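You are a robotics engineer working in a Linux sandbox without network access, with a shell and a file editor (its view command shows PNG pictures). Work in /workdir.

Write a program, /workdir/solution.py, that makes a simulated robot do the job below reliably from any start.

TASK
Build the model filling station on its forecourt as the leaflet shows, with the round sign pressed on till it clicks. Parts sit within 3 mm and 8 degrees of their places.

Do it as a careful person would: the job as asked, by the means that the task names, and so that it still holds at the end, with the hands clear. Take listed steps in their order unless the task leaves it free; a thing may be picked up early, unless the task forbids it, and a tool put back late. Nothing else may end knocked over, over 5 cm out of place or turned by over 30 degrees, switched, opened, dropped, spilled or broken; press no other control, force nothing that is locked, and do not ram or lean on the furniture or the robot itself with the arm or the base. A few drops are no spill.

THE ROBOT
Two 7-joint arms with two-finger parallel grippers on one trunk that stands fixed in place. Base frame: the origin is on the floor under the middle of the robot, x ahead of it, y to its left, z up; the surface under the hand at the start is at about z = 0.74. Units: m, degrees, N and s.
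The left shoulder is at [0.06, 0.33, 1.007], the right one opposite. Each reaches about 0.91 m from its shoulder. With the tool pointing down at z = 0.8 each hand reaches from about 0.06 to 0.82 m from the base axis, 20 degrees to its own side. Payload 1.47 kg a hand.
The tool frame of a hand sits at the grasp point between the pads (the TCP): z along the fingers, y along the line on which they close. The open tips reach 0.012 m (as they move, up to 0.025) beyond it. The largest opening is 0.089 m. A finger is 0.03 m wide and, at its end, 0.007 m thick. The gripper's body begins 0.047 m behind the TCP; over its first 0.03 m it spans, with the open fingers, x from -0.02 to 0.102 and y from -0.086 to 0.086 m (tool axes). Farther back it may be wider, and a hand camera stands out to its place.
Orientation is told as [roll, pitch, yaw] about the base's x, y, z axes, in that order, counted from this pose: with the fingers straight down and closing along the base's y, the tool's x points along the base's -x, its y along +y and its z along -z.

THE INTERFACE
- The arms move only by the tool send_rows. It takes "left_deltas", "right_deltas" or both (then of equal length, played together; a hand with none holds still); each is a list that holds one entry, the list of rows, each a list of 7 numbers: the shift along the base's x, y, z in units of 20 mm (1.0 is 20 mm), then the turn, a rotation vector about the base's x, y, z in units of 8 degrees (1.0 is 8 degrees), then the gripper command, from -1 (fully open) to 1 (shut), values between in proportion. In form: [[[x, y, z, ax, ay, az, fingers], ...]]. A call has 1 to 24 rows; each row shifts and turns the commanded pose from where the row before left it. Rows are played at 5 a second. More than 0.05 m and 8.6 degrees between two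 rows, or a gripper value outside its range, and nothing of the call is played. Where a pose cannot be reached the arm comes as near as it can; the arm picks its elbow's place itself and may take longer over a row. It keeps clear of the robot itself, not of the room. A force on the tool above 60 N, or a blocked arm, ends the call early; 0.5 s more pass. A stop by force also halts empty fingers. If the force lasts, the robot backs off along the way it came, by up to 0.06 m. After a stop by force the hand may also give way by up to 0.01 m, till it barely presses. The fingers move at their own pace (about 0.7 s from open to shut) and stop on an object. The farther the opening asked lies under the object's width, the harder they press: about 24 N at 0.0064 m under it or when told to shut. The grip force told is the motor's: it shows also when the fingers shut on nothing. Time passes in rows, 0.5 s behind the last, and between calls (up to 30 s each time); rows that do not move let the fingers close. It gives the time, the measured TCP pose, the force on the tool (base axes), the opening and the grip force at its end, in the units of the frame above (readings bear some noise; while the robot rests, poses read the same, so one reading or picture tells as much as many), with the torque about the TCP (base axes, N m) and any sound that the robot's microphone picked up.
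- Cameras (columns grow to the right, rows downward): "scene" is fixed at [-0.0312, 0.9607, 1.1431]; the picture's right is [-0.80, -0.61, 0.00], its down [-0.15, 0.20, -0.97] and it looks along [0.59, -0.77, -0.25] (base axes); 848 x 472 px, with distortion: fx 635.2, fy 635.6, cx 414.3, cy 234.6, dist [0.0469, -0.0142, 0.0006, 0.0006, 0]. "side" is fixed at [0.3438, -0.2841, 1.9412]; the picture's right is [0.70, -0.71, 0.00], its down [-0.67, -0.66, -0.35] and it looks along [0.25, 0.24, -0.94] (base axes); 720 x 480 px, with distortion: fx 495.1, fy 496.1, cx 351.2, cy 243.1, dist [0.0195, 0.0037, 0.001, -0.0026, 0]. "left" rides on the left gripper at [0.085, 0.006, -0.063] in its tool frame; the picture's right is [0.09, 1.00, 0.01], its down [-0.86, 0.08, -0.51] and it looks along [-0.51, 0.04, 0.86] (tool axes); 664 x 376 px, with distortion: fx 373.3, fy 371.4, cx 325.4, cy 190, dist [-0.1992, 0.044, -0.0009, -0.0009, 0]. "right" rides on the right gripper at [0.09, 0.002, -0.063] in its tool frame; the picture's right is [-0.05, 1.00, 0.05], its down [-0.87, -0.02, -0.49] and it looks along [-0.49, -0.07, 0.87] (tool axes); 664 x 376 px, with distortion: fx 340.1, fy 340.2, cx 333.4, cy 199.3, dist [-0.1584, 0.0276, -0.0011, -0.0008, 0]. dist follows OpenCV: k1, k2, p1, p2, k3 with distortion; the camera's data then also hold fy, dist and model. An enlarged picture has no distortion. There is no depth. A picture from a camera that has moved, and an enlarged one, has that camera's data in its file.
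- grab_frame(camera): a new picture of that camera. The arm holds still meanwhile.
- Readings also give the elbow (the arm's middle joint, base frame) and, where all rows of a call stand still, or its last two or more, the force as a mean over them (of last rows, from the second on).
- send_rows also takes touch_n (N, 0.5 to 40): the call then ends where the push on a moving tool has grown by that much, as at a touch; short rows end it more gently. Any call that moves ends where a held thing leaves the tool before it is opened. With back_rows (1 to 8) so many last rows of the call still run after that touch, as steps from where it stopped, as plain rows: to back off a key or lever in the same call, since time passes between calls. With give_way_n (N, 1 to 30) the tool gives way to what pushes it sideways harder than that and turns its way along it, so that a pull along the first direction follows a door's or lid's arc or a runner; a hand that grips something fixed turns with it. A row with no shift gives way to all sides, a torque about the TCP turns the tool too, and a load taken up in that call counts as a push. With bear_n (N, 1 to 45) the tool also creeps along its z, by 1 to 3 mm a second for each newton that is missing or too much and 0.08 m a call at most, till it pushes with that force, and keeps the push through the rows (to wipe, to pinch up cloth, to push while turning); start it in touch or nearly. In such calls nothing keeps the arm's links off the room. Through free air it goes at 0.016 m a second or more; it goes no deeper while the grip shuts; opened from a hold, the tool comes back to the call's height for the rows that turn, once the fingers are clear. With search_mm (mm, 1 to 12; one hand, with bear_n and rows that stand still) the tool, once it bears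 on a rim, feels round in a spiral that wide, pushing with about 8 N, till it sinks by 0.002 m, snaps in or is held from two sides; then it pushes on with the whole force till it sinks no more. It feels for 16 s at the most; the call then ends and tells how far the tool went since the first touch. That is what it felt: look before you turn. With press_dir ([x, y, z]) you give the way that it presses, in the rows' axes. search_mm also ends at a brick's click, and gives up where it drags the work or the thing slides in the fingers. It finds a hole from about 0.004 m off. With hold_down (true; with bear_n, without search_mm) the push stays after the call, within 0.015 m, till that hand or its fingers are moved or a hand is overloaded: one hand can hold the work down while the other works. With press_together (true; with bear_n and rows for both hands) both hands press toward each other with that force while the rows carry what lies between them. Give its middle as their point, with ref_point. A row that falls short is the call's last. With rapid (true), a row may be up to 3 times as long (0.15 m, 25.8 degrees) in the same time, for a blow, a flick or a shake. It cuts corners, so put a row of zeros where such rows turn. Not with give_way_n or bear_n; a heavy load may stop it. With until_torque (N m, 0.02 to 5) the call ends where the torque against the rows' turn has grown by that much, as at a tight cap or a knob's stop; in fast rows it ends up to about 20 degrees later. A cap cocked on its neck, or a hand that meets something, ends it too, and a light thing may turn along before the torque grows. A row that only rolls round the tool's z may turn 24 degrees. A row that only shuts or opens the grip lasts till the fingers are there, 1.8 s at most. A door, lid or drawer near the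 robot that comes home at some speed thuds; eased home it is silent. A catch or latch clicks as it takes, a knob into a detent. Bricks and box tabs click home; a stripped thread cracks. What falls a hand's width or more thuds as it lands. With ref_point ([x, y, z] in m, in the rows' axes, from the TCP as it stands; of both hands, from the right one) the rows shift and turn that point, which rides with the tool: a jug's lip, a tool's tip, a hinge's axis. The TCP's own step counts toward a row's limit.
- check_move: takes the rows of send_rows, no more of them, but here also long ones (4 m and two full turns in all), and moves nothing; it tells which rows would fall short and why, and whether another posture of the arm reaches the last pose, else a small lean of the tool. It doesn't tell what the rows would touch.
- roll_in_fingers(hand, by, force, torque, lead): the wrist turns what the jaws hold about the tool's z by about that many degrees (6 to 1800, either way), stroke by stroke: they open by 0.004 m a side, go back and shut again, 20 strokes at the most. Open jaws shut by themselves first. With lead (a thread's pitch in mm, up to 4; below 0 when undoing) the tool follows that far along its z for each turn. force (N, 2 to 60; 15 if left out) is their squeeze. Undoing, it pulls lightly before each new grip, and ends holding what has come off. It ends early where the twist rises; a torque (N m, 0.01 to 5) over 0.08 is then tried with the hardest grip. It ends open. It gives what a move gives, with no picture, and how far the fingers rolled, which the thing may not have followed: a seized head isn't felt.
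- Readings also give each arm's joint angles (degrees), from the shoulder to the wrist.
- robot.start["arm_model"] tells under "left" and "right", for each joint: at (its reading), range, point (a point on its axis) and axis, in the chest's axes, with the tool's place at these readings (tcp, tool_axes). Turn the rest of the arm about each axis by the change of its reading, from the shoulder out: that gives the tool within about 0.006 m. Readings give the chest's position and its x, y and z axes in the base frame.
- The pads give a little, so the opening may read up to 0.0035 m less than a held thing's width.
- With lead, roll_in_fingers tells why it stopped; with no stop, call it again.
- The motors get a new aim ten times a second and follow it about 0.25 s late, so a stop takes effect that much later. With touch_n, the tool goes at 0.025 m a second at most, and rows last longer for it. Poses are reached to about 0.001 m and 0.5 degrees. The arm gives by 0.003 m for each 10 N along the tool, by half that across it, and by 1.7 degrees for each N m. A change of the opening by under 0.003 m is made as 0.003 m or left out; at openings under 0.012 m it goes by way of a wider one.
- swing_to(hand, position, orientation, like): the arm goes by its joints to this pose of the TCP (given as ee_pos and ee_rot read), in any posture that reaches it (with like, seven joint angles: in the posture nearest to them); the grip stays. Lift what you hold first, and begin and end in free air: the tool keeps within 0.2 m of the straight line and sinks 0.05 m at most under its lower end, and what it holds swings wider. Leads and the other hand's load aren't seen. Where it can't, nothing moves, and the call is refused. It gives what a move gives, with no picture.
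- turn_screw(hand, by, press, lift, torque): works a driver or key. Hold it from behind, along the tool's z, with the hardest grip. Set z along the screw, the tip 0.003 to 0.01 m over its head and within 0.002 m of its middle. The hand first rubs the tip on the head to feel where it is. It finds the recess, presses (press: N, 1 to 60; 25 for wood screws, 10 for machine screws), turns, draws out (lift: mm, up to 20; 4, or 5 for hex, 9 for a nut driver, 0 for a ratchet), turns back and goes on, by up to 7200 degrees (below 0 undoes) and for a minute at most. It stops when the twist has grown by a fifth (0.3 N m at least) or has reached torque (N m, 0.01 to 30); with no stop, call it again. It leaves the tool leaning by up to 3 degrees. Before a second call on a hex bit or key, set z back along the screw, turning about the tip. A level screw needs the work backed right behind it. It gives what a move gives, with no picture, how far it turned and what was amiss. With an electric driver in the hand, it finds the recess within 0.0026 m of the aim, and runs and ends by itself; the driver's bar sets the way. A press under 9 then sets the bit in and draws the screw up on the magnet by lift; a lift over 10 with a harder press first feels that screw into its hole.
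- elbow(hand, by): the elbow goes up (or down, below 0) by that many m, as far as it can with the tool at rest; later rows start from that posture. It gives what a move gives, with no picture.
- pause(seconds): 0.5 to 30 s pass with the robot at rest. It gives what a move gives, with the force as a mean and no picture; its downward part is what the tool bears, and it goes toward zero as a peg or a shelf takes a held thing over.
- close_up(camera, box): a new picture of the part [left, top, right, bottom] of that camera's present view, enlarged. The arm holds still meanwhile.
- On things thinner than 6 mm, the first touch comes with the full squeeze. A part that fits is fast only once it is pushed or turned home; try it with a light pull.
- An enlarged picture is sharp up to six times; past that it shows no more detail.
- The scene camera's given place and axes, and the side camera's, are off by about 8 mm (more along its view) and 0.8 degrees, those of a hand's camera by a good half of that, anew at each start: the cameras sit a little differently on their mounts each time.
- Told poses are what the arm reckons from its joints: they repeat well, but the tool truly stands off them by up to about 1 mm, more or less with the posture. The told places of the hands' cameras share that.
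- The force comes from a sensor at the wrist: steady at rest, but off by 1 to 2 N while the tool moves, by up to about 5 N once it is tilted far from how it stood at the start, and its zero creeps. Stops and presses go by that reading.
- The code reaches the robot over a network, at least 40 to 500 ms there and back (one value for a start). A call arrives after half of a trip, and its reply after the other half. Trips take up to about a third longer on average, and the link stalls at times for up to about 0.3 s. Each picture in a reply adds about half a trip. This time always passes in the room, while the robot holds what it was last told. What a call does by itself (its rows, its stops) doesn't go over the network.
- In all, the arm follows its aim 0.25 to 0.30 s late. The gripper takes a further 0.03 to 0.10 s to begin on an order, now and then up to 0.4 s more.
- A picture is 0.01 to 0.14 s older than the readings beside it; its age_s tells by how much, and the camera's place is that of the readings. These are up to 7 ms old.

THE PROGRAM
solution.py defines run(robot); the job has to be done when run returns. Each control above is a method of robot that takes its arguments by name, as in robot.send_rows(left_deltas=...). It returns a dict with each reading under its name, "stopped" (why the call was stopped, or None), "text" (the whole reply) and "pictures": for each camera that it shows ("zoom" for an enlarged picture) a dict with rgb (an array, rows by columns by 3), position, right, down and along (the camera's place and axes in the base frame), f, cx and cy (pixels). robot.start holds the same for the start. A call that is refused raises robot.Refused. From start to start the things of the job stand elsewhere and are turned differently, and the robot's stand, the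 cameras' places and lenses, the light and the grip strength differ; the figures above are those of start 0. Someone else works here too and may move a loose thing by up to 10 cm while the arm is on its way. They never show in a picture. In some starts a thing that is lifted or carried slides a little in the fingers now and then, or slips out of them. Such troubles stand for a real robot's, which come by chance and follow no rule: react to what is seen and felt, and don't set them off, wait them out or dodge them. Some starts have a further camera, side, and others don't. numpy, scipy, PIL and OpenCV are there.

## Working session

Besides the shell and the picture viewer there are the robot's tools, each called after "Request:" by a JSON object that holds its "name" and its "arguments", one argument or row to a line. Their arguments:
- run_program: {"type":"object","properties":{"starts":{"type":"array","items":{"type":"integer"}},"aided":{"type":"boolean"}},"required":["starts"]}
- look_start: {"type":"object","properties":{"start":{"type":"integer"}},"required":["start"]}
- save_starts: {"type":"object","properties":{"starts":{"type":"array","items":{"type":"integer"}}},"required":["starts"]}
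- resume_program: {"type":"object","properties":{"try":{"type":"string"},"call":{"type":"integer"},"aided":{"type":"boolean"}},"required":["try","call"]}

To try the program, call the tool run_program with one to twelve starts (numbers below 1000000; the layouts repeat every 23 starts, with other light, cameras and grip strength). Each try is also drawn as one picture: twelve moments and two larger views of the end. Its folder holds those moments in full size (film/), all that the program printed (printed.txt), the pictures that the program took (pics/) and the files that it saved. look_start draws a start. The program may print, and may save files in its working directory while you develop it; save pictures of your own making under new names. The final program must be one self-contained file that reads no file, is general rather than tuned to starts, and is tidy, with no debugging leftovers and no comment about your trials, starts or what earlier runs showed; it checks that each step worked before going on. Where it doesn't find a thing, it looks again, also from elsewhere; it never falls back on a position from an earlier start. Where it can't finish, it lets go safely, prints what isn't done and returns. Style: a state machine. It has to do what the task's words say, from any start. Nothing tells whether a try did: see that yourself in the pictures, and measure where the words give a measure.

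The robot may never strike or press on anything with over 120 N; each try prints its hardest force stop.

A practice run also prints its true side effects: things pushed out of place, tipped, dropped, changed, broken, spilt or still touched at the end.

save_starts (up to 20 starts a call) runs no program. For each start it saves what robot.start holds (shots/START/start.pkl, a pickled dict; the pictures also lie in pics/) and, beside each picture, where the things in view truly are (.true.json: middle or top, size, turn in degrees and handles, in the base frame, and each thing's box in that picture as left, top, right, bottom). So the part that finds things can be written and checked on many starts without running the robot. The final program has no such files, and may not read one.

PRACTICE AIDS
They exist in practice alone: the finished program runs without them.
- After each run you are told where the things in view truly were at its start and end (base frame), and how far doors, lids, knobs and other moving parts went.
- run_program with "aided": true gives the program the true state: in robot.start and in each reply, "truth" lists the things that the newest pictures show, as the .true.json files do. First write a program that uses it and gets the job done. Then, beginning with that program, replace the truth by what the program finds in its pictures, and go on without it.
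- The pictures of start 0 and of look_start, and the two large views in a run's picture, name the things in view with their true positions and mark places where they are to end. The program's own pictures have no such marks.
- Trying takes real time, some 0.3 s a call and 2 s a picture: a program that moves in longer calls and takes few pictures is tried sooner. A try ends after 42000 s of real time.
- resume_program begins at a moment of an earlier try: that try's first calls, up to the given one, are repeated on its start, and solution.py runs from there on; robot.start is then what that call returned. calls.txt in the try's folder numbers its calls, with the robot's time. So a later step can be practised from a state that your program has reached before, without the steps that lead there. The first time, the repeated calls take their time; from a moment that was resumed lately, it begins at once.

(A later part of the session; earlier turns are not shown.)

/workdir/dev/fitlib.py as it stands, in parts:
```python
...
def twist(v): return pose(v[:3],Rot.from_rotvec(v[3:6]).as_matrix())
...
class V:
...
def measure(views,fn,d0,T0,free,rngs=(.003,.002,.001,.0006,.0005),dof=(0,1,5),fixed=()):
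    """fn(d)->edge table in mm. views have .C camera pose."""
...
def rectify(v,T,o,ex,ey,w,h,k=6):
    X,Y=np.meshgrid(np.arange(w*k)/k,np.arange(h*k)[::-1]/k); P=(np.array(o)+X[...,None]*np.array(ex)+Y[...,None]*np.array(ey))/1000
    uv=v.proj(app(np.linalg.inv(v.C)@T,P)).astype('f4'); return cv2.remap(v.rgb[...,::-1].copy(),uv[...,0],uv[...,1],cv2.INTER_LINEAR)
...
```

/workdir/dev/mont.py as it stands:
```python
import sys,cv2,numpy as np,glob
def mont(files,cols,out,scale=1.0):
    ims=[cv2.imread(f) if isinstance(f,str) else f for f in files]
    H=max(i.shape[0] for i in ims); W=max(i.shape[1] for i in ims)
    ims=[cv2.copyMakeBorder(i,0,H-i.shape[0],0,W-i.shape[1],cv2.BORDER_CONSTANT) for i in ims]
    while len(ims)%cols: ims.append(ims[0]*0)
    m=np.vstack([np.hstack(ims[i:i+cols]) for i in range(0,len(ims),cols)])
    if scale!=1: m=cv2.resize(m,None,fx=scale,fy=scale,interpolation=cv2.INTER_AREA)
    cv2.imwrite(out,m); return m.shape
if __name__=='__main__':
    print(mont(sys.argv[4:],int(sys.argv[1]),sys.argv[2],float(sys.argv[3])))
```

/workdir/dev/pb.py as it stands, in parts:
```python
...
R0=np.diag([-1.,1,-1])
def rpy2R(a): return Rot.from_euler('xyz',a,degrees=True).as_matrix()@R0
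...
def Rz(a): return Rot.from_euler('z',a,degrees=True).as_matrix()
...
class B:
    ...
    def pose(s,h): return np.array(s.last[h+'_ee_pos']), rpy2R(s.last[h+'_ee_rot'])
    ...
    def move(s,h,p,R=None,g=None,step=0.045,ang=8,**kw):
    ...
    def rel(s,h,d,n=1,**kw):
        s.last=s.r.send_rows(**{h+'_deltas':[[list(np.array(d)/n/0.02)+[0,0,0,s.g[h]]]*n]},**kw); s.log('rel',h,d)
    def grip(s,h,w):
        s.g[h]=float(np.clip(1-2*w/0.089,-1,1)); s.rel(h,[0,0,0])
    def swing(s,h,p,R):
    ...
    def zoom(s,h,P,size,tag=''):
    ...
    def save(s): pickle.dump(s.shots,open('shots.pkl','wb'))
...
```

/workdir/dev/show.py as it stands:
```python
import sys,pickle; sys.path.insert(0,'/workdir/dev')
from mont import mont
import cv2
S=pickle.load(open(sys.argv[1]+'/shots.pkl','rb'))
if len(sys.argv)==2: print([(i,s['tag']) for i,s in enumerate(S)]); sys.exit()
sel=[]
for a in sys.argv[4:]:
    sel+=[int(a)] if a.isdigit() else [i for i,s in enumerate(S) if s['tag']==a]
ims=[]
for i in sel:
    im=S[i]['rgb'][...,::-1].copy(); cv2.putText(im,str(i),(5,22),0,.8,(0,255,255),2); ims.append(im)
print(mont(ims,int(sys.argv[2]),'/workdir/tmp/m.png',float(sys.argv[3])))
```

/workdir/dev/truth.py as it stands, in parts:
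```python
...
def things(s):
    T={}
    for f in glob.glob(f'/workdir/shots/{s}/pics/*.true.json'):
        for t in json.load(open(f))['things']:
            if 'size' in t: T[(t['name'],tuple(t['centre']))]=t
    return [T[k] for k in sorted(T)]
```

```bash
cd /workdir && cat > dev/exp1.py <<'EOF'
def run(robot):
    b=B(robot)
    try: go(b,robot)
    finally: b.save()
def tip(w): return 0.012+np.sqrt(.055**2-(w/2-.009)**2)-.042
F0=np.array([.626,-.00486,.76339]); FY=-85.88; ZB=F0[2]-.016
def M(p=(0,0,0),R=np.eye(3)):
    T=np.eye(4); T[:3,3]=p; T[:3,:3]=R; return T
FT=M(F0,Rz(FY))
def raw(b,h,rows,**kw):
    b.last=b.r.send_rows(**{h+'_deltas':[[list(Rz(FY)@np.array(d)/20)+[0,0,0,b.g[h]] for d in rows]]},**kw)
def trial(b,h,xy,yaw,w,ztip,sock,zrim,tyaw,half,tilts,tilt=0,modes='ab',release=True):
    b.log=lambda *a:None
    Rg=Rot.from_euler('y',tilt,degrees=True).as_matrix()
    R=Rz(yaw)@Rg@R0; g=np.array([0,0,ztip])-(Rg@R0)[:,2]*tip(w)
    p=np.array([*xy,ZB])+Rz(yaw)@g
    b.swing(h,p+[0,0,.12],R); b.grip(h,w+.012); b.move(h,p+[0,0,.045],R); b.move(h,p,R,touch_n=5); b.grip(h,0)
    pm,Rm=b.pose(h); g=Rz(yaw).T@(pm-[*xy,ZB]); g[1]=0
    G=M(R=Rz(tyaw))@M(g,Rg@R0)     # tool in the foot frame (forecourt axes)
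    b.move(h,p+[0,0,.12])
    S=FT@M([*sock,zrim]); c=np.array([*half,0])/1000; sg=np.sign(half)
    Rt=Rot.from_rotvec([-sg[1]*tilts[1],sg[0]*tilts[0],0],degrees=True).as_matrix()
    def at(d,Rt=Rt): T=S@M(c+np.array(d)/1000,Rt)@M(-c)@G; return T[:3,3],T[:3,:3]
    def say(tag):
        L=b.last; P=np.linalg.inv(S)@M(*b.pose(h))@np.linalg.inv(G); e=(P[:3,:3]@c+P[:3,3]-c)*1000
        print(f'{tag:7s}',np.round(e,1),np.round(Rot.from_matrix(P[:3,:3]).as_rotvec(degrees=True),1),'F',np.round(Rz(FY).T@L[h+'_force'],1),L[h+'_grip_width'],L['time_s'],(L['stopped'] or '')[:60],[l for l in L['text'].split('\n') if not l.startswith(('left_','right_','chest','time_s','left joints','right joints','stopped'))]); return e
    o=-1.5*sg
    b.swing(h,*at([*o,100])); b.move(h,*at([*o,10]))
    for i,m in enumerate(modes):
        b.move(h,*at([*o,2])); b.move(h,*at([*o,1.5])); say('--'+m)
        raw(b,h,[[0,0,-.7]]*8,touch_n=2); e=say('touch'); d=np.r_[.7*sg-e[:2],0]
        if m=='a': raw(b,h,[d/10]*10+[[0,0,0]]*3,bear_n=2,press_dir=[0,0,-1]); e=say('slide')
        if m=='b':
            raw(b,h,[[0,0,-.8]]+[d/8+[0,0,-.08]]*8); say('slide'); raw(b,h,[[0,0,-.7]]*4,touch_n=4); e=say('down')
        if m=='c': raw(b,h,[d/10]*10+[[0,0,0]]*3,bear_n=3,give_way_n=2,press_dir=[0,0,-1]); e=say('slide')
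        b.move(h,*at([0,0,e[2]],np.eye(3)),ang=1.5); say('level')
        raw(b,h,[[0,0,-1.5]]*12,touch_n=5); say('seat')
        b.zoom(h,F0+Rz(FY)@[*sock,zrim+.01],.08,'in')
        if i<len(modes)-1: raw(b,h,[[0,0,5]]*4); say('up')
    b.grip(h,w+.01); b.rel(h,[0,0,.15],5)
def go(b,robot):
    b.swing('right',[0.45,-0.25,1.05],rpy2R([0,0,180]))
    trial(b,'right',(.6684,-.2048),117.84,.014,.02,(-.06,-.012),.004,180,(10,7),(4,4),0,'abc')
    trial(b,'right',(.7857,-.2039),180.05,.012,.06,(-.1,-.012),.004,270,(6,6),(4,4),15,'abc')
    b.swing('right',[0.4,-0.5,1.05],rpy2R([0,0,180]))
    b.swing('left',[0.45,0.3,1.05],rpy2R([0,0,180]))
    trial(b,'left',(.657,.2597),93.75,.008,.045,(.082,.036),0,180,(55,-4),(1,4),15,'abc')
    h='left'; b.grip(h,0); b.swing(h,F0+Rz(FY)@[-.17,0,.1],rpy2R([0,0,180])); b.move(h,F0+Rz(FY)@[-.162,0,.014])
    for i in range(14):
        raw(b,h,[[1,0,0]]); print(np.round(Rz(FY).T@(b.pose(h)[0]-F0)*1000,1),np.round(Rz(FY).T@b.last[h+'_force'],1))
    raw(b,h,[[-5,0,30]]*3)
EOF
cat dev/pb.py dev/exp1.py > solution.py
```

```text
(no output)
```

Request:
{"name": "run_program", "arguments": {
  "starts": [0]
}}

```text
start 0: the program ran to its end; ended at 239 s after 126 calls; force stops 0; side effects: none; picture: runs/015_start0/film.png
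truly, at the start (base frame, m): shop front middle [0.762, 0.267, 0.786], turned 94.0 degrees; long shop wall middle [0.657, 0.26, 0.786], turned -86.0 degrees; short shop wall middle [0.706, 0.304, 0.786], turned -176.0 degrees; short shop wall middle [0.726, 0.23, 0.786], turned -177.0 degrees; shop roof middle [0.545, 0.312, 0.757], turned 87.0 degrees; red fuel pump middle [0.668, -0.205, 0.777], turned 118.0 degrees; green fuel pump middle [0.674, -0.259, 0.777], turned -28.0 degrees; canopy column middle [0.786, -0.204, 0.798], turned 90.0 degrees; canopy column middle [0.781, -0.237, 0.798], turned 16.0 degrees; station canopy middle [0.605, -0.296, 0.754], turned 138.0 degrees; sign pole middle [0.81, -0.296, 0.798], turned 96.0 degrees; model taxi middle [0.406, 0.304, 0.756], turned -155.0 degrees; round sign middle [0.622, -0.224, 0.754], turned -103.0 degrees; plaster forecourt middle [0.626, -0.005, 0.758], turned -86.0 degrees; blue project board middle [0.656, -0.003, 0.75], turned -86.0 degrees
truly, at the end (base frame, m): shop front middle [0.762, 0.267, 0.786], turned 94.0 degrees; long shop wall middle [0.668, -0.098, 0.792], turned -86.0 degrees; short shop wall middle [0.706, 0.303, 0.786], turned -176.0 degrees; short shop wall middle [0.726, 0.229, 0.786], turned -177.0 degrees; shop roof middle [0.545, 0.312, 0.757], turned 87.0 degrees; red fuel pump middle [0.611, 0.041, 0.789], turned 94.0 degrees; green fuel pump middle [0.674, -0.259, 0.777], turned -28.0 degrees; canopy column middle [0.608, 0.081, 0.804], turned 94.0 degrees; canopy column middle [0.782, -0.238, 0.798], turned 12.0 degrees; station canopy middle [0.605, -0.296, 0.754], turned 138.0 degrees; sign pole middle [0.81, -0.296, 0.798], turned 96.0 degrees; model taxi middle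 [0.406, 0.304, 0.756], turned -155.0 degrees; round sign middle [0.621, -0.224, 0.754], turned -103.0 degrees; blue project board middle [0.656, -0.003, 0.75], turned -86.0 degrees; plaster forecourt middle [0.627, -0.019, 0.758], turned -86.0 degrees; club t-shirt middle [0.92, 0.05, 0.776], its own corners (two of the hem, then the upper outer ends) [[0.92, -0.031, 0.741], [0.896, 0.047, 0.741], [1.015, 0.076, 0.743], [0.857, -0.014, 0.744]], the middle of its top edge [0.964, 0.147, 0.741], 17% lying open
force on the tool change []
[-27 -19   0 123   0  77 -27] 0.0 [  4 -17   0 121   0  76   4] 0.0 [  1  25   0  89  17  65 -92] 0.0 [ 31  48   0  55  10  65 -58] 0.0 --a     [-2.1  1.3  2.2] [ 4.1  0.9 -0.3] F [ 0.2 -0.2 -1.1] 0.0079 165.2  []
touch   [-0.9  1.2 -1.7] [ 4.1  1.  -0.3] F [-0.  -0.5  0. ] 0.0079 168.1 stopped in row 8 (left hand): the force on the tool changed  []
slide   [ 0.7  0.4 -2.9] [ 4.4  0.8 -0.1] F [ 0.8  2.6 -0.5] 0.0079 171.7  []
level   [ 0.5 -0.9 -2.6] [-0.  -0.2 -0.2] F [ 1.7  1.9 -0.9] 0.0079 173.4  []
seat    [  0.6  -0.9 -10. ] [-0.1  0.1 -0.2] F [0.4 0.8 0.7] 0.0079 176.1 stopped in row 9 (left hand): the force on the tool changed  []
up      [ 0.1 -1.4  9.9] [-0.2  0.1 -0.2] F [ 0.1 -0.5 -0.9] 0.0079 178.7  []
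--b     [-1.   2.4  2.4] [4.1 1.1 0. ] F [ 0.1 -0.  -1. ] 0.0079 181.3  []
touch   [-0.7  2.6 -0.7] [4.1 1.  0. ] F [-0.6 -0.3  0.7] 0.0079 184.1 stopped in row 8 (left hand): the force on the tool changed  []
slide   [ 0.1 -0.5 -2.9] [ 4.3  1.2 -0. ] F [-0.4  1.4 -0.9] 0.0079 186.9  []
down    [ 0.4 -0.5 -4.5] [ 4.4  1.  -0.1] F [ 0.7  2.5 -0.9] 0.0079 188.8  []
level   [ 0.5 -1.3 -5.8] [-0.5 -0.1 -0. ] F [ 1.4  1.  -0.6] 0.0079 190.4  []
seat    [  0.4  -0.8 -10. ] [-0.6  0.1  0. ] F [0.7 0.2 0.4] 0.0079 192.9 stopped in row 8 (left hand): the force on the tool changed  []
up      [-0.5 -1.1 10. ] [-0.6  0.1  0.1] F [-0.  -0.2 -1.1] 0.0079 195.5  []
--c     [-1.6  1.7  0.6] [3.7 1.  0.1] F [-0.  -0.1 -0.8] 0.0079 198.1  []
touch   [-0.9  0.9 -0.8] [3.7 0.8 0.1] F [0.2 0.1 0.3] 0.0079 200.5 stopped in row 7 (left hand): the force on the tool changed  []
slide   [ 0.9  1.1 -0.8] [3.8 0.7 0.2] F [-0.5 -0.2  2.2] 0.0079 204.2  []
level   [ 0.3 -1.5 -3.6] [ 0.   0.1 -0.2] F [ 1.6 -0.1 -0.8] 0.0079 205.8  []
seat    [  0.   -1.1 -10.1] [ 0.   0.2 -0.3] F [ 1.3 -0.1 -0.2] 0.0079 208.6 stopped in row 9 (left hand): the force on the tool changed  []
[17 27  0 99  0 55 17] 0.0 [-162.5    0.3   14. ] [-2.9  0.   0.2]
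[-162.     0.5   14.1] [-3.8  0.6 -0.2]
[-161.5    0.5   14.1] [-4.   0.1  0. ]
[-159.3    0.4   14.3] [-3.2  0.   0.6]
[-158.5    0.5   14.5] [-4.   0.5  0.1]
[-158.     0.6   14.5] [-4.5 -0.3  1.8]
[-155.1    1.    14.5] [-2.9  0.   1.2]
[-155.     1.    14.6] [-3.5  0.1  0.4]
[-154.3    1.    14.6] [-4.1  0.3  0.8]
[-153.     0.8   14.6] [-4.5 -0.4  1.5]
[-151.9    1.3   14.6] [-4.1 -0.5  1.5]
[-151.9    1.3   14.6] [-4.1 -0.5  1.5]
[-150.7    1.5   15. ] [-4.2  0.1  1.4]
[-149.5    1.7   14.7] [-4.5 -0.4  1.8]
```

```bash
cd /workdir && cut -c1-200 runs/015_start0/printed.txt | head -40
```

```text
[ 12 -16   0 120   0  76  12] 0.0 swing right [ 0.45 -0.25  1.05] -> [0.4498, -0.2503, 1.0499] [-0.2, 0.0, -179.9] None F [-0.1, 0.0, 0.3] w 0.0889 0.1 q [ 12 -16   0 120   0  76  11] t 5.3 []
[12 32  0 82  0 66 74] 0.0 [ 33  47   0  57   6  78 118] 0.0 --a     [-0.9 -1.8  0.2] [-4.2  3.9  0.1] F [ 0.2 -0.1  0. ] 0.014 25.1  []
touch   [-0.9 -1.8 -1.1] [-4.2  3.9  0.1] F [0.1 0.1 0.1] 0.014 27.4 stopped in row 6 (right hand): the force on the tool changed []
slide   [-0.5 -0.4 -8.2] [-4.2  4.1  0. ] F [ 1.3 -3.6  2. ] 0.014 31.0  []
level   [-0.5  0.9 -8. ] [-0.1  0.3 -0. ] F [ 0.6 -1.8  2.9] 0.014 32.8  []
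seat    [-0.4  1.  -7.9] [ 0.2 -0.1 -0. ] F [-0.5  0.   0.2] 0.014 34.6 stopped in row 4 (right hand): the force on the tool changed []
up      [ 0.7  1.8 12.5] [ 0.3 -0.1 -0. ] F [-0.  -0.2 -0.4] 0.014 37.2  []
--b     [-1.2 -1.7  1.6] [-4.2  3.7  0. ] F [-0.2  0.  -0.2] 0.014 39.8  []
touch   [-1.5 -1.3 -1. ] [-4.2  3.8  0. ] F [0.1 0.2 0.3] 0.014 42.3 stopped in row 8 (right hand): the force on the tool changed []
slide   [-0.2  0.6 -2.3] [-4.2  4.   0. ] F [-2.4  0.5  0. ] 0.014 45.2  []
down    [-0.2  0.8 -4.9] [-4.2  4.1  0. ] F [-3.2  0.3  0.4] 0.014 47.0  []
level   [ 0.9  0.4 -5.2] [ 0.4 -0.1 -0. ] F [-3.1  0.9 -1. ] 0.014 48.9  []
seat    [ 1.   1.  -7.6] [ 0.3 -0.2 -0. ] F [-1.7 -0.2  0.5] 0.014 51.0 stopped in row 6 (right hand): the force on the tool changed []
up      [ 2.   0.  12.4] [ 0.3 -0.3 -0. ] F [ 0.4  0.3 -0.3] 0.014 53.5  []
--c     [-2.3 -1.2  2.2] [-3.8  4.1  0.1] F [ 0.1 -0.1 -0.3] 0.014 56.2  []
touch   [-2.2 -1.2 -1.1] [-3.9  4.1  0.1] F [-0.4  0.1  0.4] 0.014 58.6 stopped in row 7 (right hand): the force on the tool changed []
slide   [ 0.5  0.4 -8. ] [-3.9  4.2  0.1] F [-0.8 -0.5  0.4] 0.014 62.2  []
level   [ 1.3  0.8 -7.5] [ 0.1  0.1 -0.2] F [ 0.1  0.1 -0.1] 0.014 64.1  []
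seat    [ 0.7  0.9 -7.8] [ 0.1  0.2 -0.1] F [ 0.2 -0.   0.4] 0.014 65.8 stopped in row 4 (right hand): the force on the tool changed []
[11 44  0 60 -3 61 12] 0.0 [38 36  0 72 -3 61 36] 0.0 --a     [-1.2 -2.6  1.4] [-4.3  4.   0.4] F [-0.1 -0.3 -0.3] 0.0119 89.5  []
touch   [-1.3 -2.2 -1. ] [-4.2  4.   0.4] F [-0.  -0.2  0.8] 0.0119 91.7 stopped in row 6 (right hand): the force on the tool changed []
slide   [ 0.9  0.4 -5.2] [-4.3  4.   0.4] F [-0.  -0.6  0. ] 0.0119 95.3  []
level   [ 0.8  0.3 -5.3] [0.  0.1 0. ] F [ 0.3 -0.4  0. ] 0.0119 97.1  []
seat    [  0.5   0.5 -14.1] [0.  0.1 0. ] F [ 0.4 -0.2  0.9] 0.0119 100.2 stopped in row 10 (right hand): the force on the tool change []
up      [-0.3  0.1  6.5] [0.  0.1 0. ] F [-0.1 -0.2 -0.3] 0.0119 102.8  []
--b     [-1.5 -1.3  1.1] [-4.2  3.7  0. ] F [-0.1 -0.3 -0.1] 0.0119 105.4  []
touch   [-1.4 -1.9 -1.2] [-4.2  3.7  0. ] F [-0.3  0.2  0.4] 0.0119 107.8 stopped in row 7 (right hand): the force on the tool changed []
slide   [ 0.4  0.5 -3.1] [-4.3  3.9 -0. ] F [-0.  -0.2 -0.2] 0.0119 110.6  []
down    [ 0.3  0.3 -5.3] [-4.3  3.9  0.1] F [-0.  -0.4  0.1] 0.0119 112.5  []
level   [ 0.4  0.9 -5.2] [ 0.1 -0.1 -0. ] F [ 0.4 -0.1  0.1] 0.0119 114.3  []
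seat    [  0.6   0.7 -14.3] [ 0.1 -0.1 -0. ] F [0.1 0.2 0.4] 0.0119 117.3 stopped in row 10 (right hand): the force on the tool change []
up      [ 0.2 -0.   6. ] [ 0.1 -0.  -0. ] F [ 0.1 -0.3  0. ] 0.0119 119.9  []
--c     [-1.  -1.   1.1] [-4.   4.1  0. ] F [ 0.3 -0.5  0.2] 0.0119 122.5  []
touch   [-1.2 -1.  -0.7] [-4.   4.1  0. ] F [-0.2 -0.1  0.7] 0.0119 125.0 stopped in row 7 (right hand): the force on the tool changed []
slide   [ 0.4  0.5 -5.7] [-4.1  4.1  0. ] F [-0.  -0.4 -0.1] 0.0119 128.6  []
level   [ 0.8  0.2 -5.5] [0.  0.1 0. ] F [-0.1  0.1  0.1] 0.0119 130.5  []
seat    [  0.4   0.4 -14. ] [0.  0.1 0. ] F [0.3 0.2 0.7] 0.0119 133.4 stopped in row 10 (right hand): the force on the tool change []
[-27 -19   0 123   0  77 -27] 0.0 [  4 -17   0 121   0  76   4] 0.0 [  1  25   0  89  17  65 -92] 0.0 [ 31  48   0  55  10  65 -58] 0.0 --a     [-2.1  1.3  2.2] [ 4.1  0.9 -0.3] F [ 0.2 -0.2 -1.1] 0.0
touch   [-0.9  1.2 -1.7] [ 4.1  1.  -0.3] F [-0.  -0.5  0. ] 0.0079 168.1 stopped in row 8 (left hand): the force on the tool changed  []
slide   [ 0.7  0.4 -2.9] [ 4.4  0.8 -0.1] F [ 0.8  2.6 -0.5] 0.0079 171.7  []
```

```bash
cd /workdir
python3 dev/show.py runs/008_start0; python3 dev/show.py runs/009_start0;  python3 dev/show.py runs/008_start0 2 1 taxi
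```

```text
[(0, 'red fuel pump'), (1, 'green fuel pump'), (2, 'round sign'), (3, 'station canopy'), (4, 'canopy column'), (5, 'sign pole'), (6, 'coltop'), (7, 'poletop'), (8, 'red fuel pump'), (9, 'green fuel pump'), (10, 'round sign'), (11, 'station canopy'), (12, 'canopy column'), (13, 'sign pole'), (14, 'coltop'), (15, 'poletop'), (16, 'red fuel pump'), (17, 'green fuel pump'), (18, 'round sign'), (19, 'station canopy'), (20, 'canopy column'), (21, 'sign pole'), (22, 'coltop'), (23, 'poletop'), (24, 'red fuel pump'), (25, 'green fuel pump'), (26, 'round sign'), (27, 'station canopy'), (28, 'canopy column'), (29, 'sign pole'), (30, 'coltop'), (31, 'poletop'), (32, 'red fuel pump'), (33, 'green fuel pump'), (34, 'round sign'), (35, 'station canopy'), (36, 'canopy column'), (37, 'sign pole'), (38, 'coltop'), (39, 'poletop'), (40, 'fc'), (41, 'fc'), (42, 'fc'), (43, 'fc'), (44, 'long shop wall'), (45, 'shop front'), (46, 'short shop wall'), (47, 'short shop wall'), (48, 'long shop wall'), (49, 'shop front'), (50, 'short shop wall'), (51, 'short shop wall'), (52, 'long shop wall'), (53, 'shop front'), (54, 'short shop wall'), (55, 'short shop wall'), (56, 'long shop wall'), (57, 'shop front'), (58, 'short shop wall'), (59, 'short shop wall'), (60, 'long shop wall'), (61, 'shop front'), (62, 'short shop wall'), (63, 'short shop wall'), (64, 'long shop wall'), (65, 'shop front'), (66, 'short shop wall'), (67, 'short shop wall'), (68, 'shop roof'), (69, 'model taxi'), (70, 'shop roof'), (71, 'model taxi'), (72, 'shop roof'), (73, 'model taxi'), (74, 'shop roof'), (75, 'model taxi'), (76, 'shop roof'), (77, 'model taxi')]
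[(0, 'gx'), (1, 'gx'), (2, 'gx'), (3, 'gx'), (4, 'gy'), (5, 'gy'), (6, 'own'), (7, 'own'), (8, 'own'), (9, 'station canopy'), (10, 'station canopy'), (11, 'own'), (12, 'round sign'), (13, 'round sign'), (14, 'round sign'), (15, 'round sign'), (16, 'leaf'), (17, 'leaf'), (18, 'leaf'), (19, 'leaf'), (20, 'own'), (21, 'shop roof'), (22, 'shop roof'), (23, 'shop roof'), (24, 'shop roof'), (25, 'own'), (26, 'model taxi'), (27, 'model taxi'), (28, 'model taxi'), (29, 'model taxi')]Traceback (most recent call last):
  File "/workdir/dev/show.py", line 12, in <module>
    print(mont(ims,int(sys.argv[2]),'/workdir/tmp/m.png',float(sys.argv[3])))
          ~~~~^^^^^^^^^^^^^^^^^^^^^^^^^^^^^^^^^^^^^^^^^^^^^^^^^^^^^^^^^^^^^^
  File "/workdir/dev/mont.py", line 4, in mont
    H=max(i.shape[0] for i in ims); W=max(i.shape[1] for i in ims)
ValueError: max() iterable argument is empty
```

View /workdir/tmp/m.png

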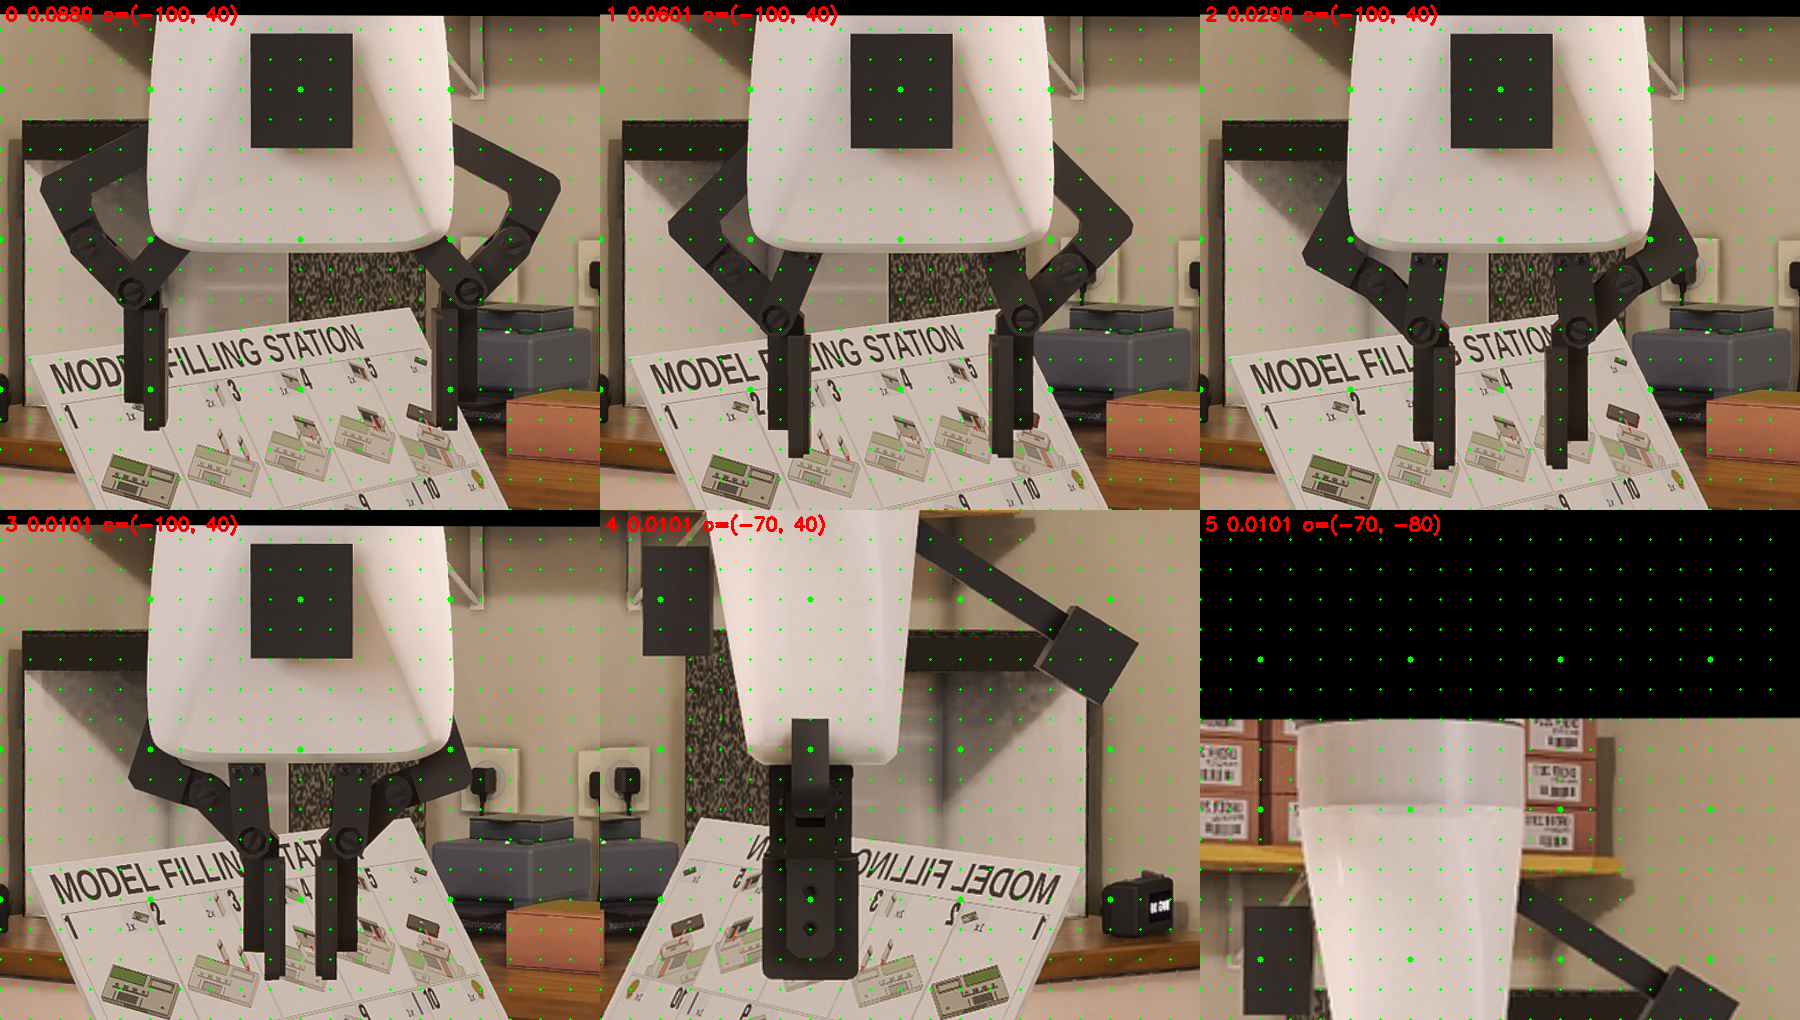

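```bash
cd /workdir && python3 dev/show.py runs/008_start0 3 0.8 69 71 73 75 77 68 70 72 76 45 49 57
```

```text
(1206, 1594, 3)
```

View /workdir/tmp/m.png

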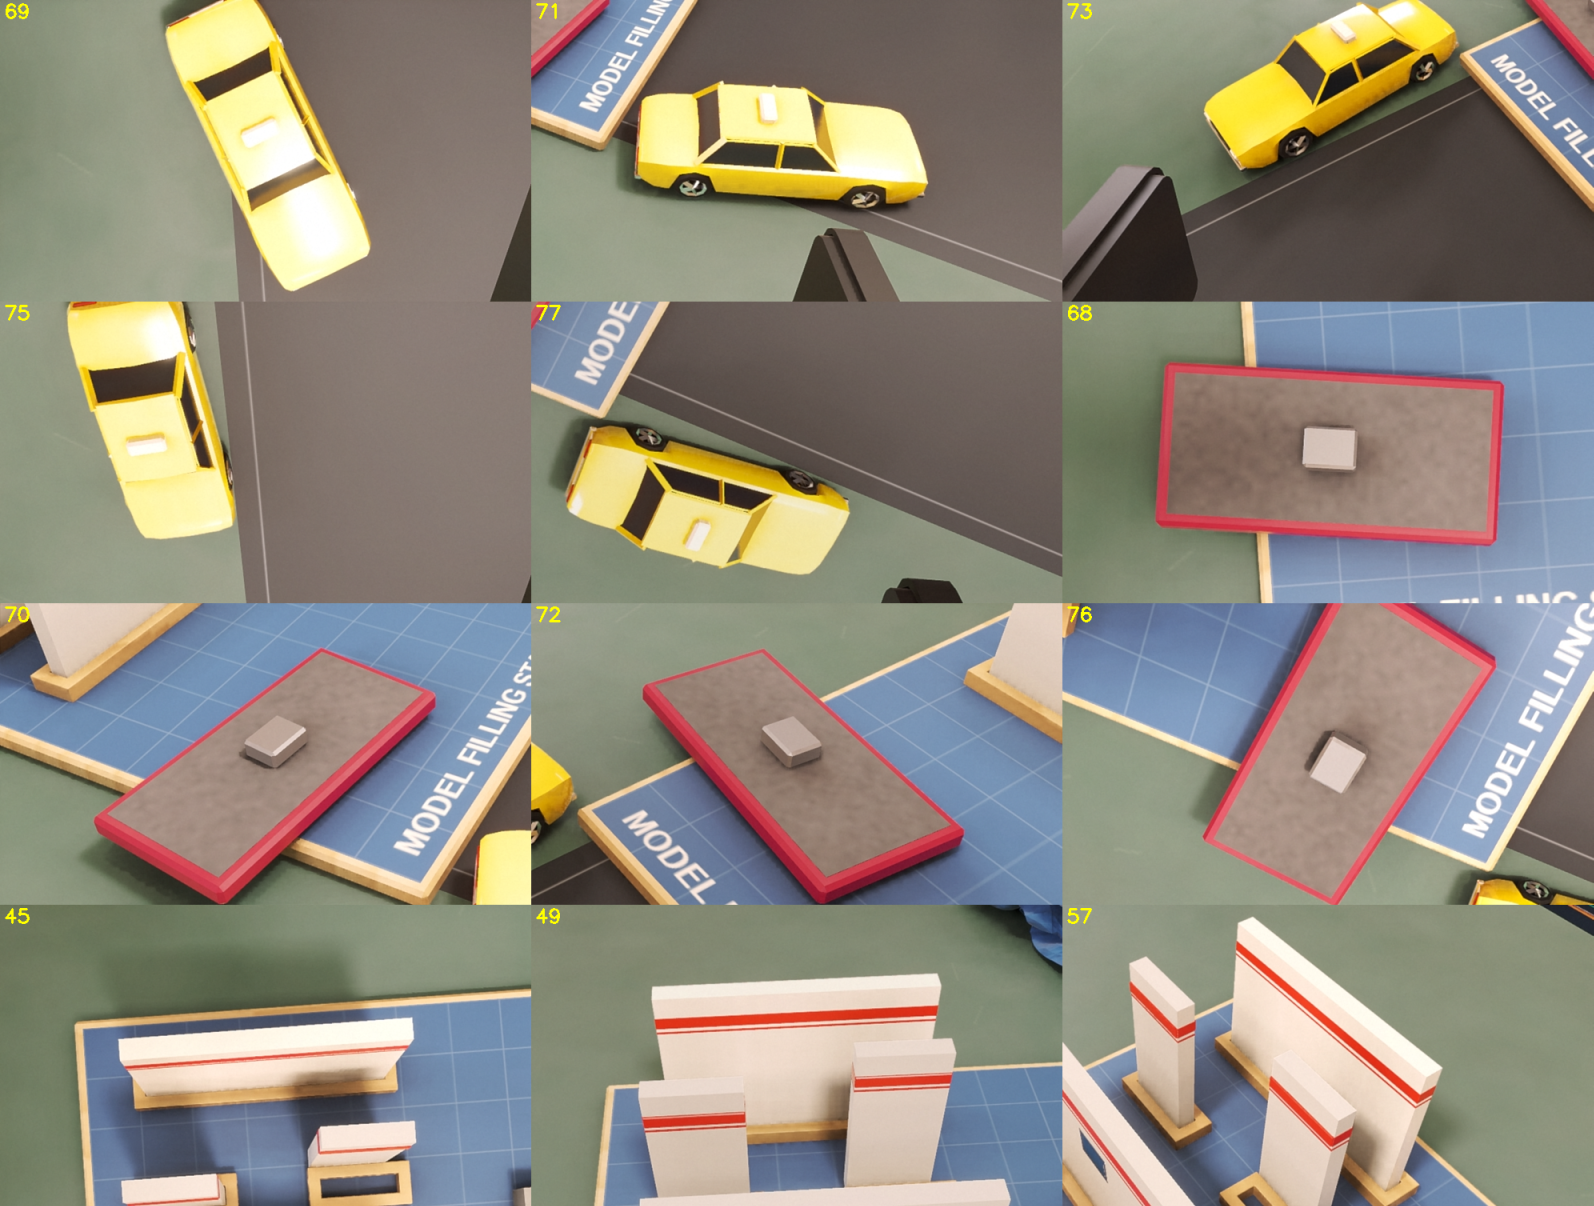

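```bash
cd /workdir && ls runs/008_start0 runs/008_start0/pics | head -30; python3 - <<'EOF'
import pickle,json,glob
S=pickle.load(open('runs/008_start0/shots.pkl','rb'))
for i in (68,69,71,73,75,77):
    t=S[i]['truth']; print(i,S[i]['hand'],[ (x['name'],x['centre'],x['yaw']) for x in (t or []) if 'taxi' in x['name'] or 'roof' in x['name']])
for s in (0,1,2,3,4,5,9):
    import sys; sys.path.insert(0,'dev')
    from truth import things
    print(s,[(t['name'],t['size']) for t in things(s) if 'taxi' in t['name']], set(t['name'] for t in things(s))-set(t['name'] for t in things(0)))
print(json.load(open(glob.glob('shots/0/pics/*scene*.true.json')[0])).keys())
EOF
```

```text
runs/008_start0:
calls.txt
film
film.png
pics
printed.txt
shots.pkl
solution.py

runs/008_start0/pics:
000_left.json
000_left.png
000_right.json
000_right.png
000_scene.json
000_scene.png
000_side.json
000_side.png
004_zoom.json
004_zoom.png
005_zoom.json
005_zoom.png
006_zoom.json
006_zoom.png
007_zoom.json
007_zoom.png
008_zoom.json
008_zoom.png
009_zoom.json
009_zoom.png
68 left [('shop roof', [0.545, 0.312, 0.757], 87.0), ('model taxi', [0.406, 0.304, 0.756], -155.0)]
69 left [('shop roof', [0.545, 0.312, 0.757], 87.0), ('model taxi', [0.406, 0.304, 0.756], -155.0)]
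71 left [('shop roof', [0.545, 0.312, 0.757], 87.0), ('model taxi', [0.406, 0.304, 0.756], -155.0)]
73 left [('shop roof', [0.545, 0.312, 0.757], 87.0), ('model taxi', [0.414, 0.346, 0.756], -169.0)]
75 left [('shop roof', [0.545, 0.312, 0.757], 87.0), ('model taxi', [0.414, 0.346, 0.756], -169.0)]
77 left [('shop roof', [0.545, 0.312, 0.757], 87.0), ('model taxi', [0.414, 0.346, 0.756], -169.0)]
0 [('model taxi', [0.113, 0.042, 0.033])] set()
1 [('model taxi', [0.113, 0.042, 0.033])] set()
2 [('model taxi', [0.113, 0.042, 0.033])] set()
3 [('model taxi', [0.113, 0.042, 0.033])] set()
4 [('model taxi', [0.113, 0.042, 0.033])] {'model filling station leaflet'}
5 [('model taxi', [0.113, 0.042, 0.033])] set()
9 [('model taxi', [0.113, 0.042, 0.033])] {'model filling station leaflet'}
dict_keys(['time_s', 'things'])
```

```bash
cd /workdir && cat > tmp/taxi.py <<'EOF'
import sys; sys.path.insert(0,'dev')
from fitlib import *
from mont import mont
S=pickle.load(open('runs/008_start0/shots.pkl','rb'))
X=twist(np.array([-1.13,2.09,-.36,.97,2.4,1.49])/1000)
def vw(i): v=V(S[i]); v.C=v.T@X; return v
T1=pose([.406,.304,.7394],Rz(-155)); T2=pose([.414,.346,.7394],Rz(-169))
def grid(im,o,k=6):
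    H,W=im.shape[:2]
    for x in range(-60,61,10):
        for y in range(-30,51,10):
            cv2.circle(im,(int((x-o[0])*k),int(H-1-(y-o[1])*k)),3 if x==0 or y==0 else 2,(255,0,0),-1)
    return im
ims=[grid(rectify(vw(69),T1,[-65,-28,31],[1,0,0],[0,1,0],130,56),(-65,-28)),grid(rectify(vw(69),T1,[-65,-28,20],[1,0,0],[0,1,0],130,56),(-65,-28)),
 grid(rectify(vw(71),T1,[-65,-20,-8],[1,0,0],[0,0,1],130,56),(-65,-8)),grid(rectify(vw(71),T1,[-65,-16,-8],[1,0,0],[0,0,1],130,56),(-65,-8)),
 grid(rectify(vw(73),T2,[-65,20,-8],[1,0,0],[0,0,1],130,56),(-65,-8)),grid(rectify(vw(77),T2,[-65,20,-8],[1,0,0],[0,0,1],130,56),(-65,-8))]
mont(ims,2,'tmp/m.png')
EOF
python3 tmp/taxi.py
```

```text
(no output)
```

View /workdir/tmp/m.png

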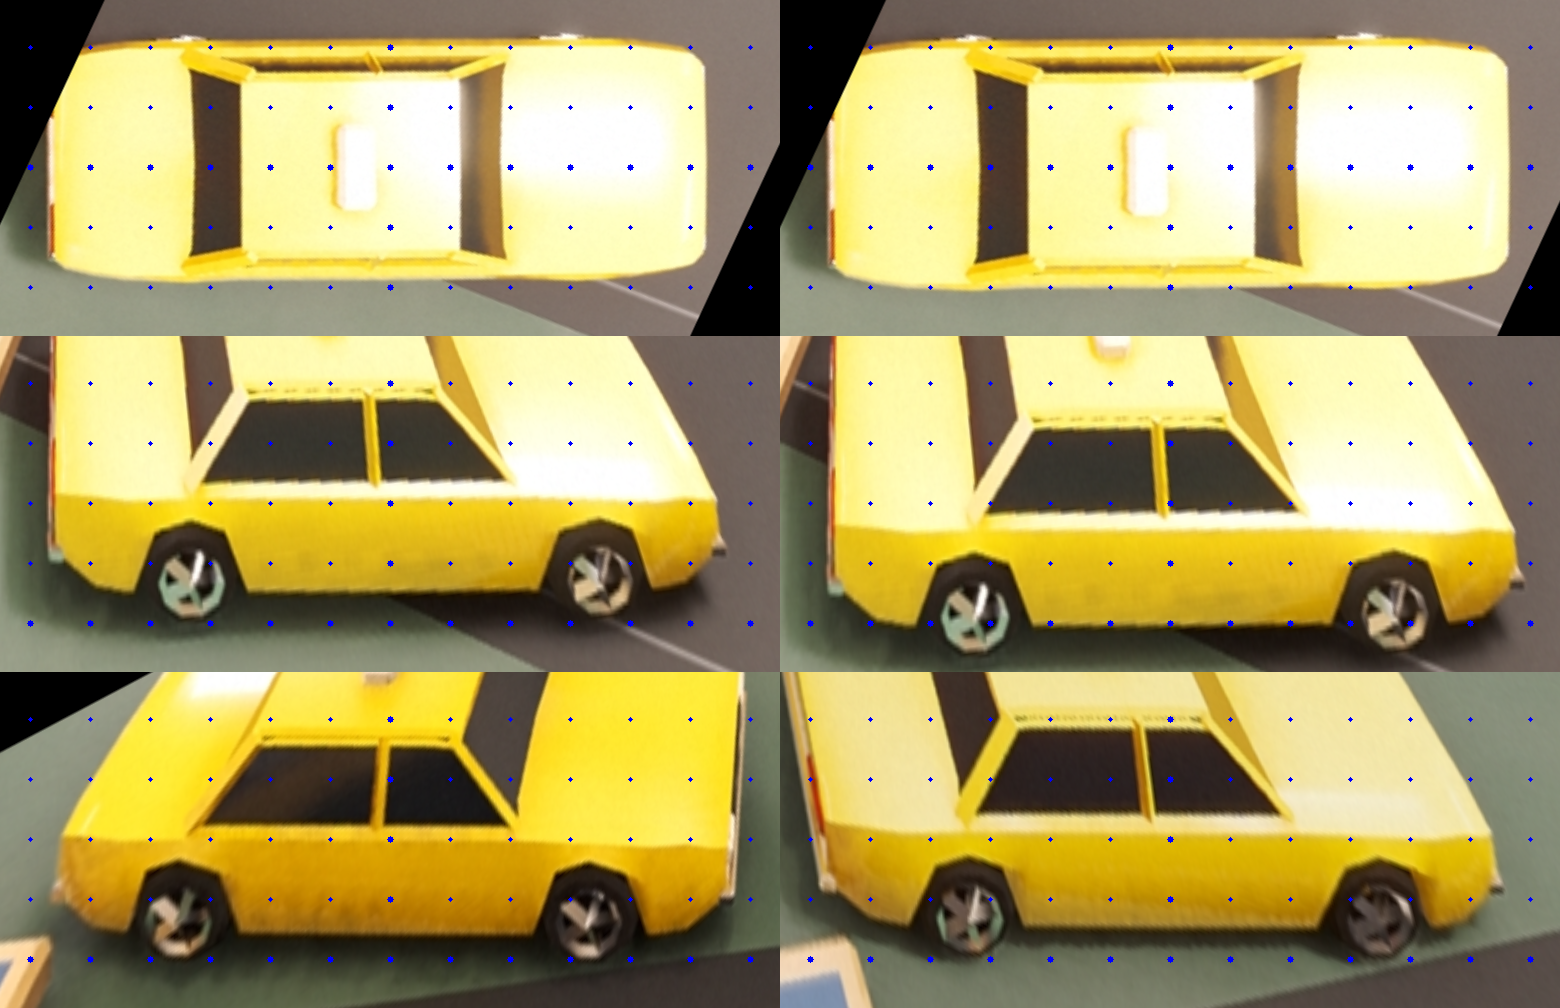

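```bash
cd /workdir && cat > tmp/taxi2.py <<'EOF'
exec(open('tmp/taxi.py').read().split('def grid')[0])
def poly(p,N,n=6,closed=True):
    N=np.array(N,float); N/=np.linalg.norm(N)
    return np.vstack([seg(p[i],p[(i+1)%len(p)],N,N,n) for i in range(len(p)-(not closed))])
def taxi(d):
    o=[]
    for s in(-1,1):
        o.append(poly([[d[0],s*d[4],d[6]],[d[1],s*d[4],d[6]],[d[2],s*d[5],d[7]],[d[3],s*d[5],d[7]]],[0,s,.25],8))
        o.append(poly([[-21,s*d[8],d[9]],[22,s*d[8],d[9]]],[0,s,0],12,False))
        for x in(d[10],d[11]): o.append(poly([[x-9.5,s*d[8],5.5],[x-6.5,s*d[8],d[12]-2.5],[x,s*d[8],d[12]],[x+6.5,s*d[8],d[12]-2.5],[x+9.5,s*d[8],5.5]],[0,s,0],4,False))
    for x,z,sx in((d[13],d[14],1),(d[15],d[16],1),(d[17],d[14],-1),(d[18],d[16],-1)):
        o.append(poly([[x,-13,z],[x,13,z]],[sx,0,.8],10,False))
    return np.vstack(o)
d0=[-30.5,20,8,-23.5,17.5,15.5,20.5,29,20,5.5,-33.5,35.5,17,12,30,19.5,20.5,-25,-33.5]
T,d,ims=measure([vw(i) for i in(73,75,77)],taxi,d0,T2,True,fixed=(11,))
T,d,im2=measure([vw(i) for i in(69,71)],taxi,d,T1,True,fixed=(11,))
def roof(d):
    return np.vstack([poly([[-d[0],-d[1],d[2]],[d[0],-d[1],d[2]],[d[0],d[1],d[2]],[-d[0],d[1],d[2]]],[0,0,1],20),
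      box([0,0,(d[5]+d[6])/2],[d[3],d[4],(d[6]-d[5])/2],20),box([0,0,(d[9]+d[2])/2],[d[7],d[8],(d[9]-d[2])/2],6)])
T,d,im3=measure([vw(i) for i in(68,70,72,74,76)],roof,[56,25.5,14,59,28.5,5.5,12,9,7,19],pose([.545,.312,.7474],Rz(87)),True,rngs=(.003,.002,.001,.0008,.0006,.0005))
mont(ims+im2[1:]+im3[:2],2,'tmp/m.png')
EOF
python3 tmp/taxi2.py; python3 dev/show.py runs/009_start0 3 0.8 21 22 23 20 25 8 >/dev/null; cp tmp/m.png tmp/m2.png; python3 tmp/taxi2.py >/dev/null
```

```text
  pose [0.4162 0.3457 0.7394] [   0.      0.   -168.71] dims [-30.26  23.23  12.3  -21.42  17.64  15.15  20.52  31.34  20.12   6.76
 -32.09  35.5   17.55  13.82  30.95  21.96  22.51 -23.22 -30.76] res 0.096
  pose [0.4077 0.3043 0.7394] [   0.      0.   -154.67] dims [-29.65  23.08  11.53 -20.98  16.85  15.5   19.03  31.43  20.99   6.13
 -31.94  35.5   18.26  13.26  31.41  22.47  21.11 -23.36 -30.46] res 0.05
  pose [0.5452 0.3118 0.7474] [ 0.    0.   86.73] dims [55.05 24.75 12.27 58.44 27.85  4.23 11.11  8.7   6.56 18.27] res 0.113
```

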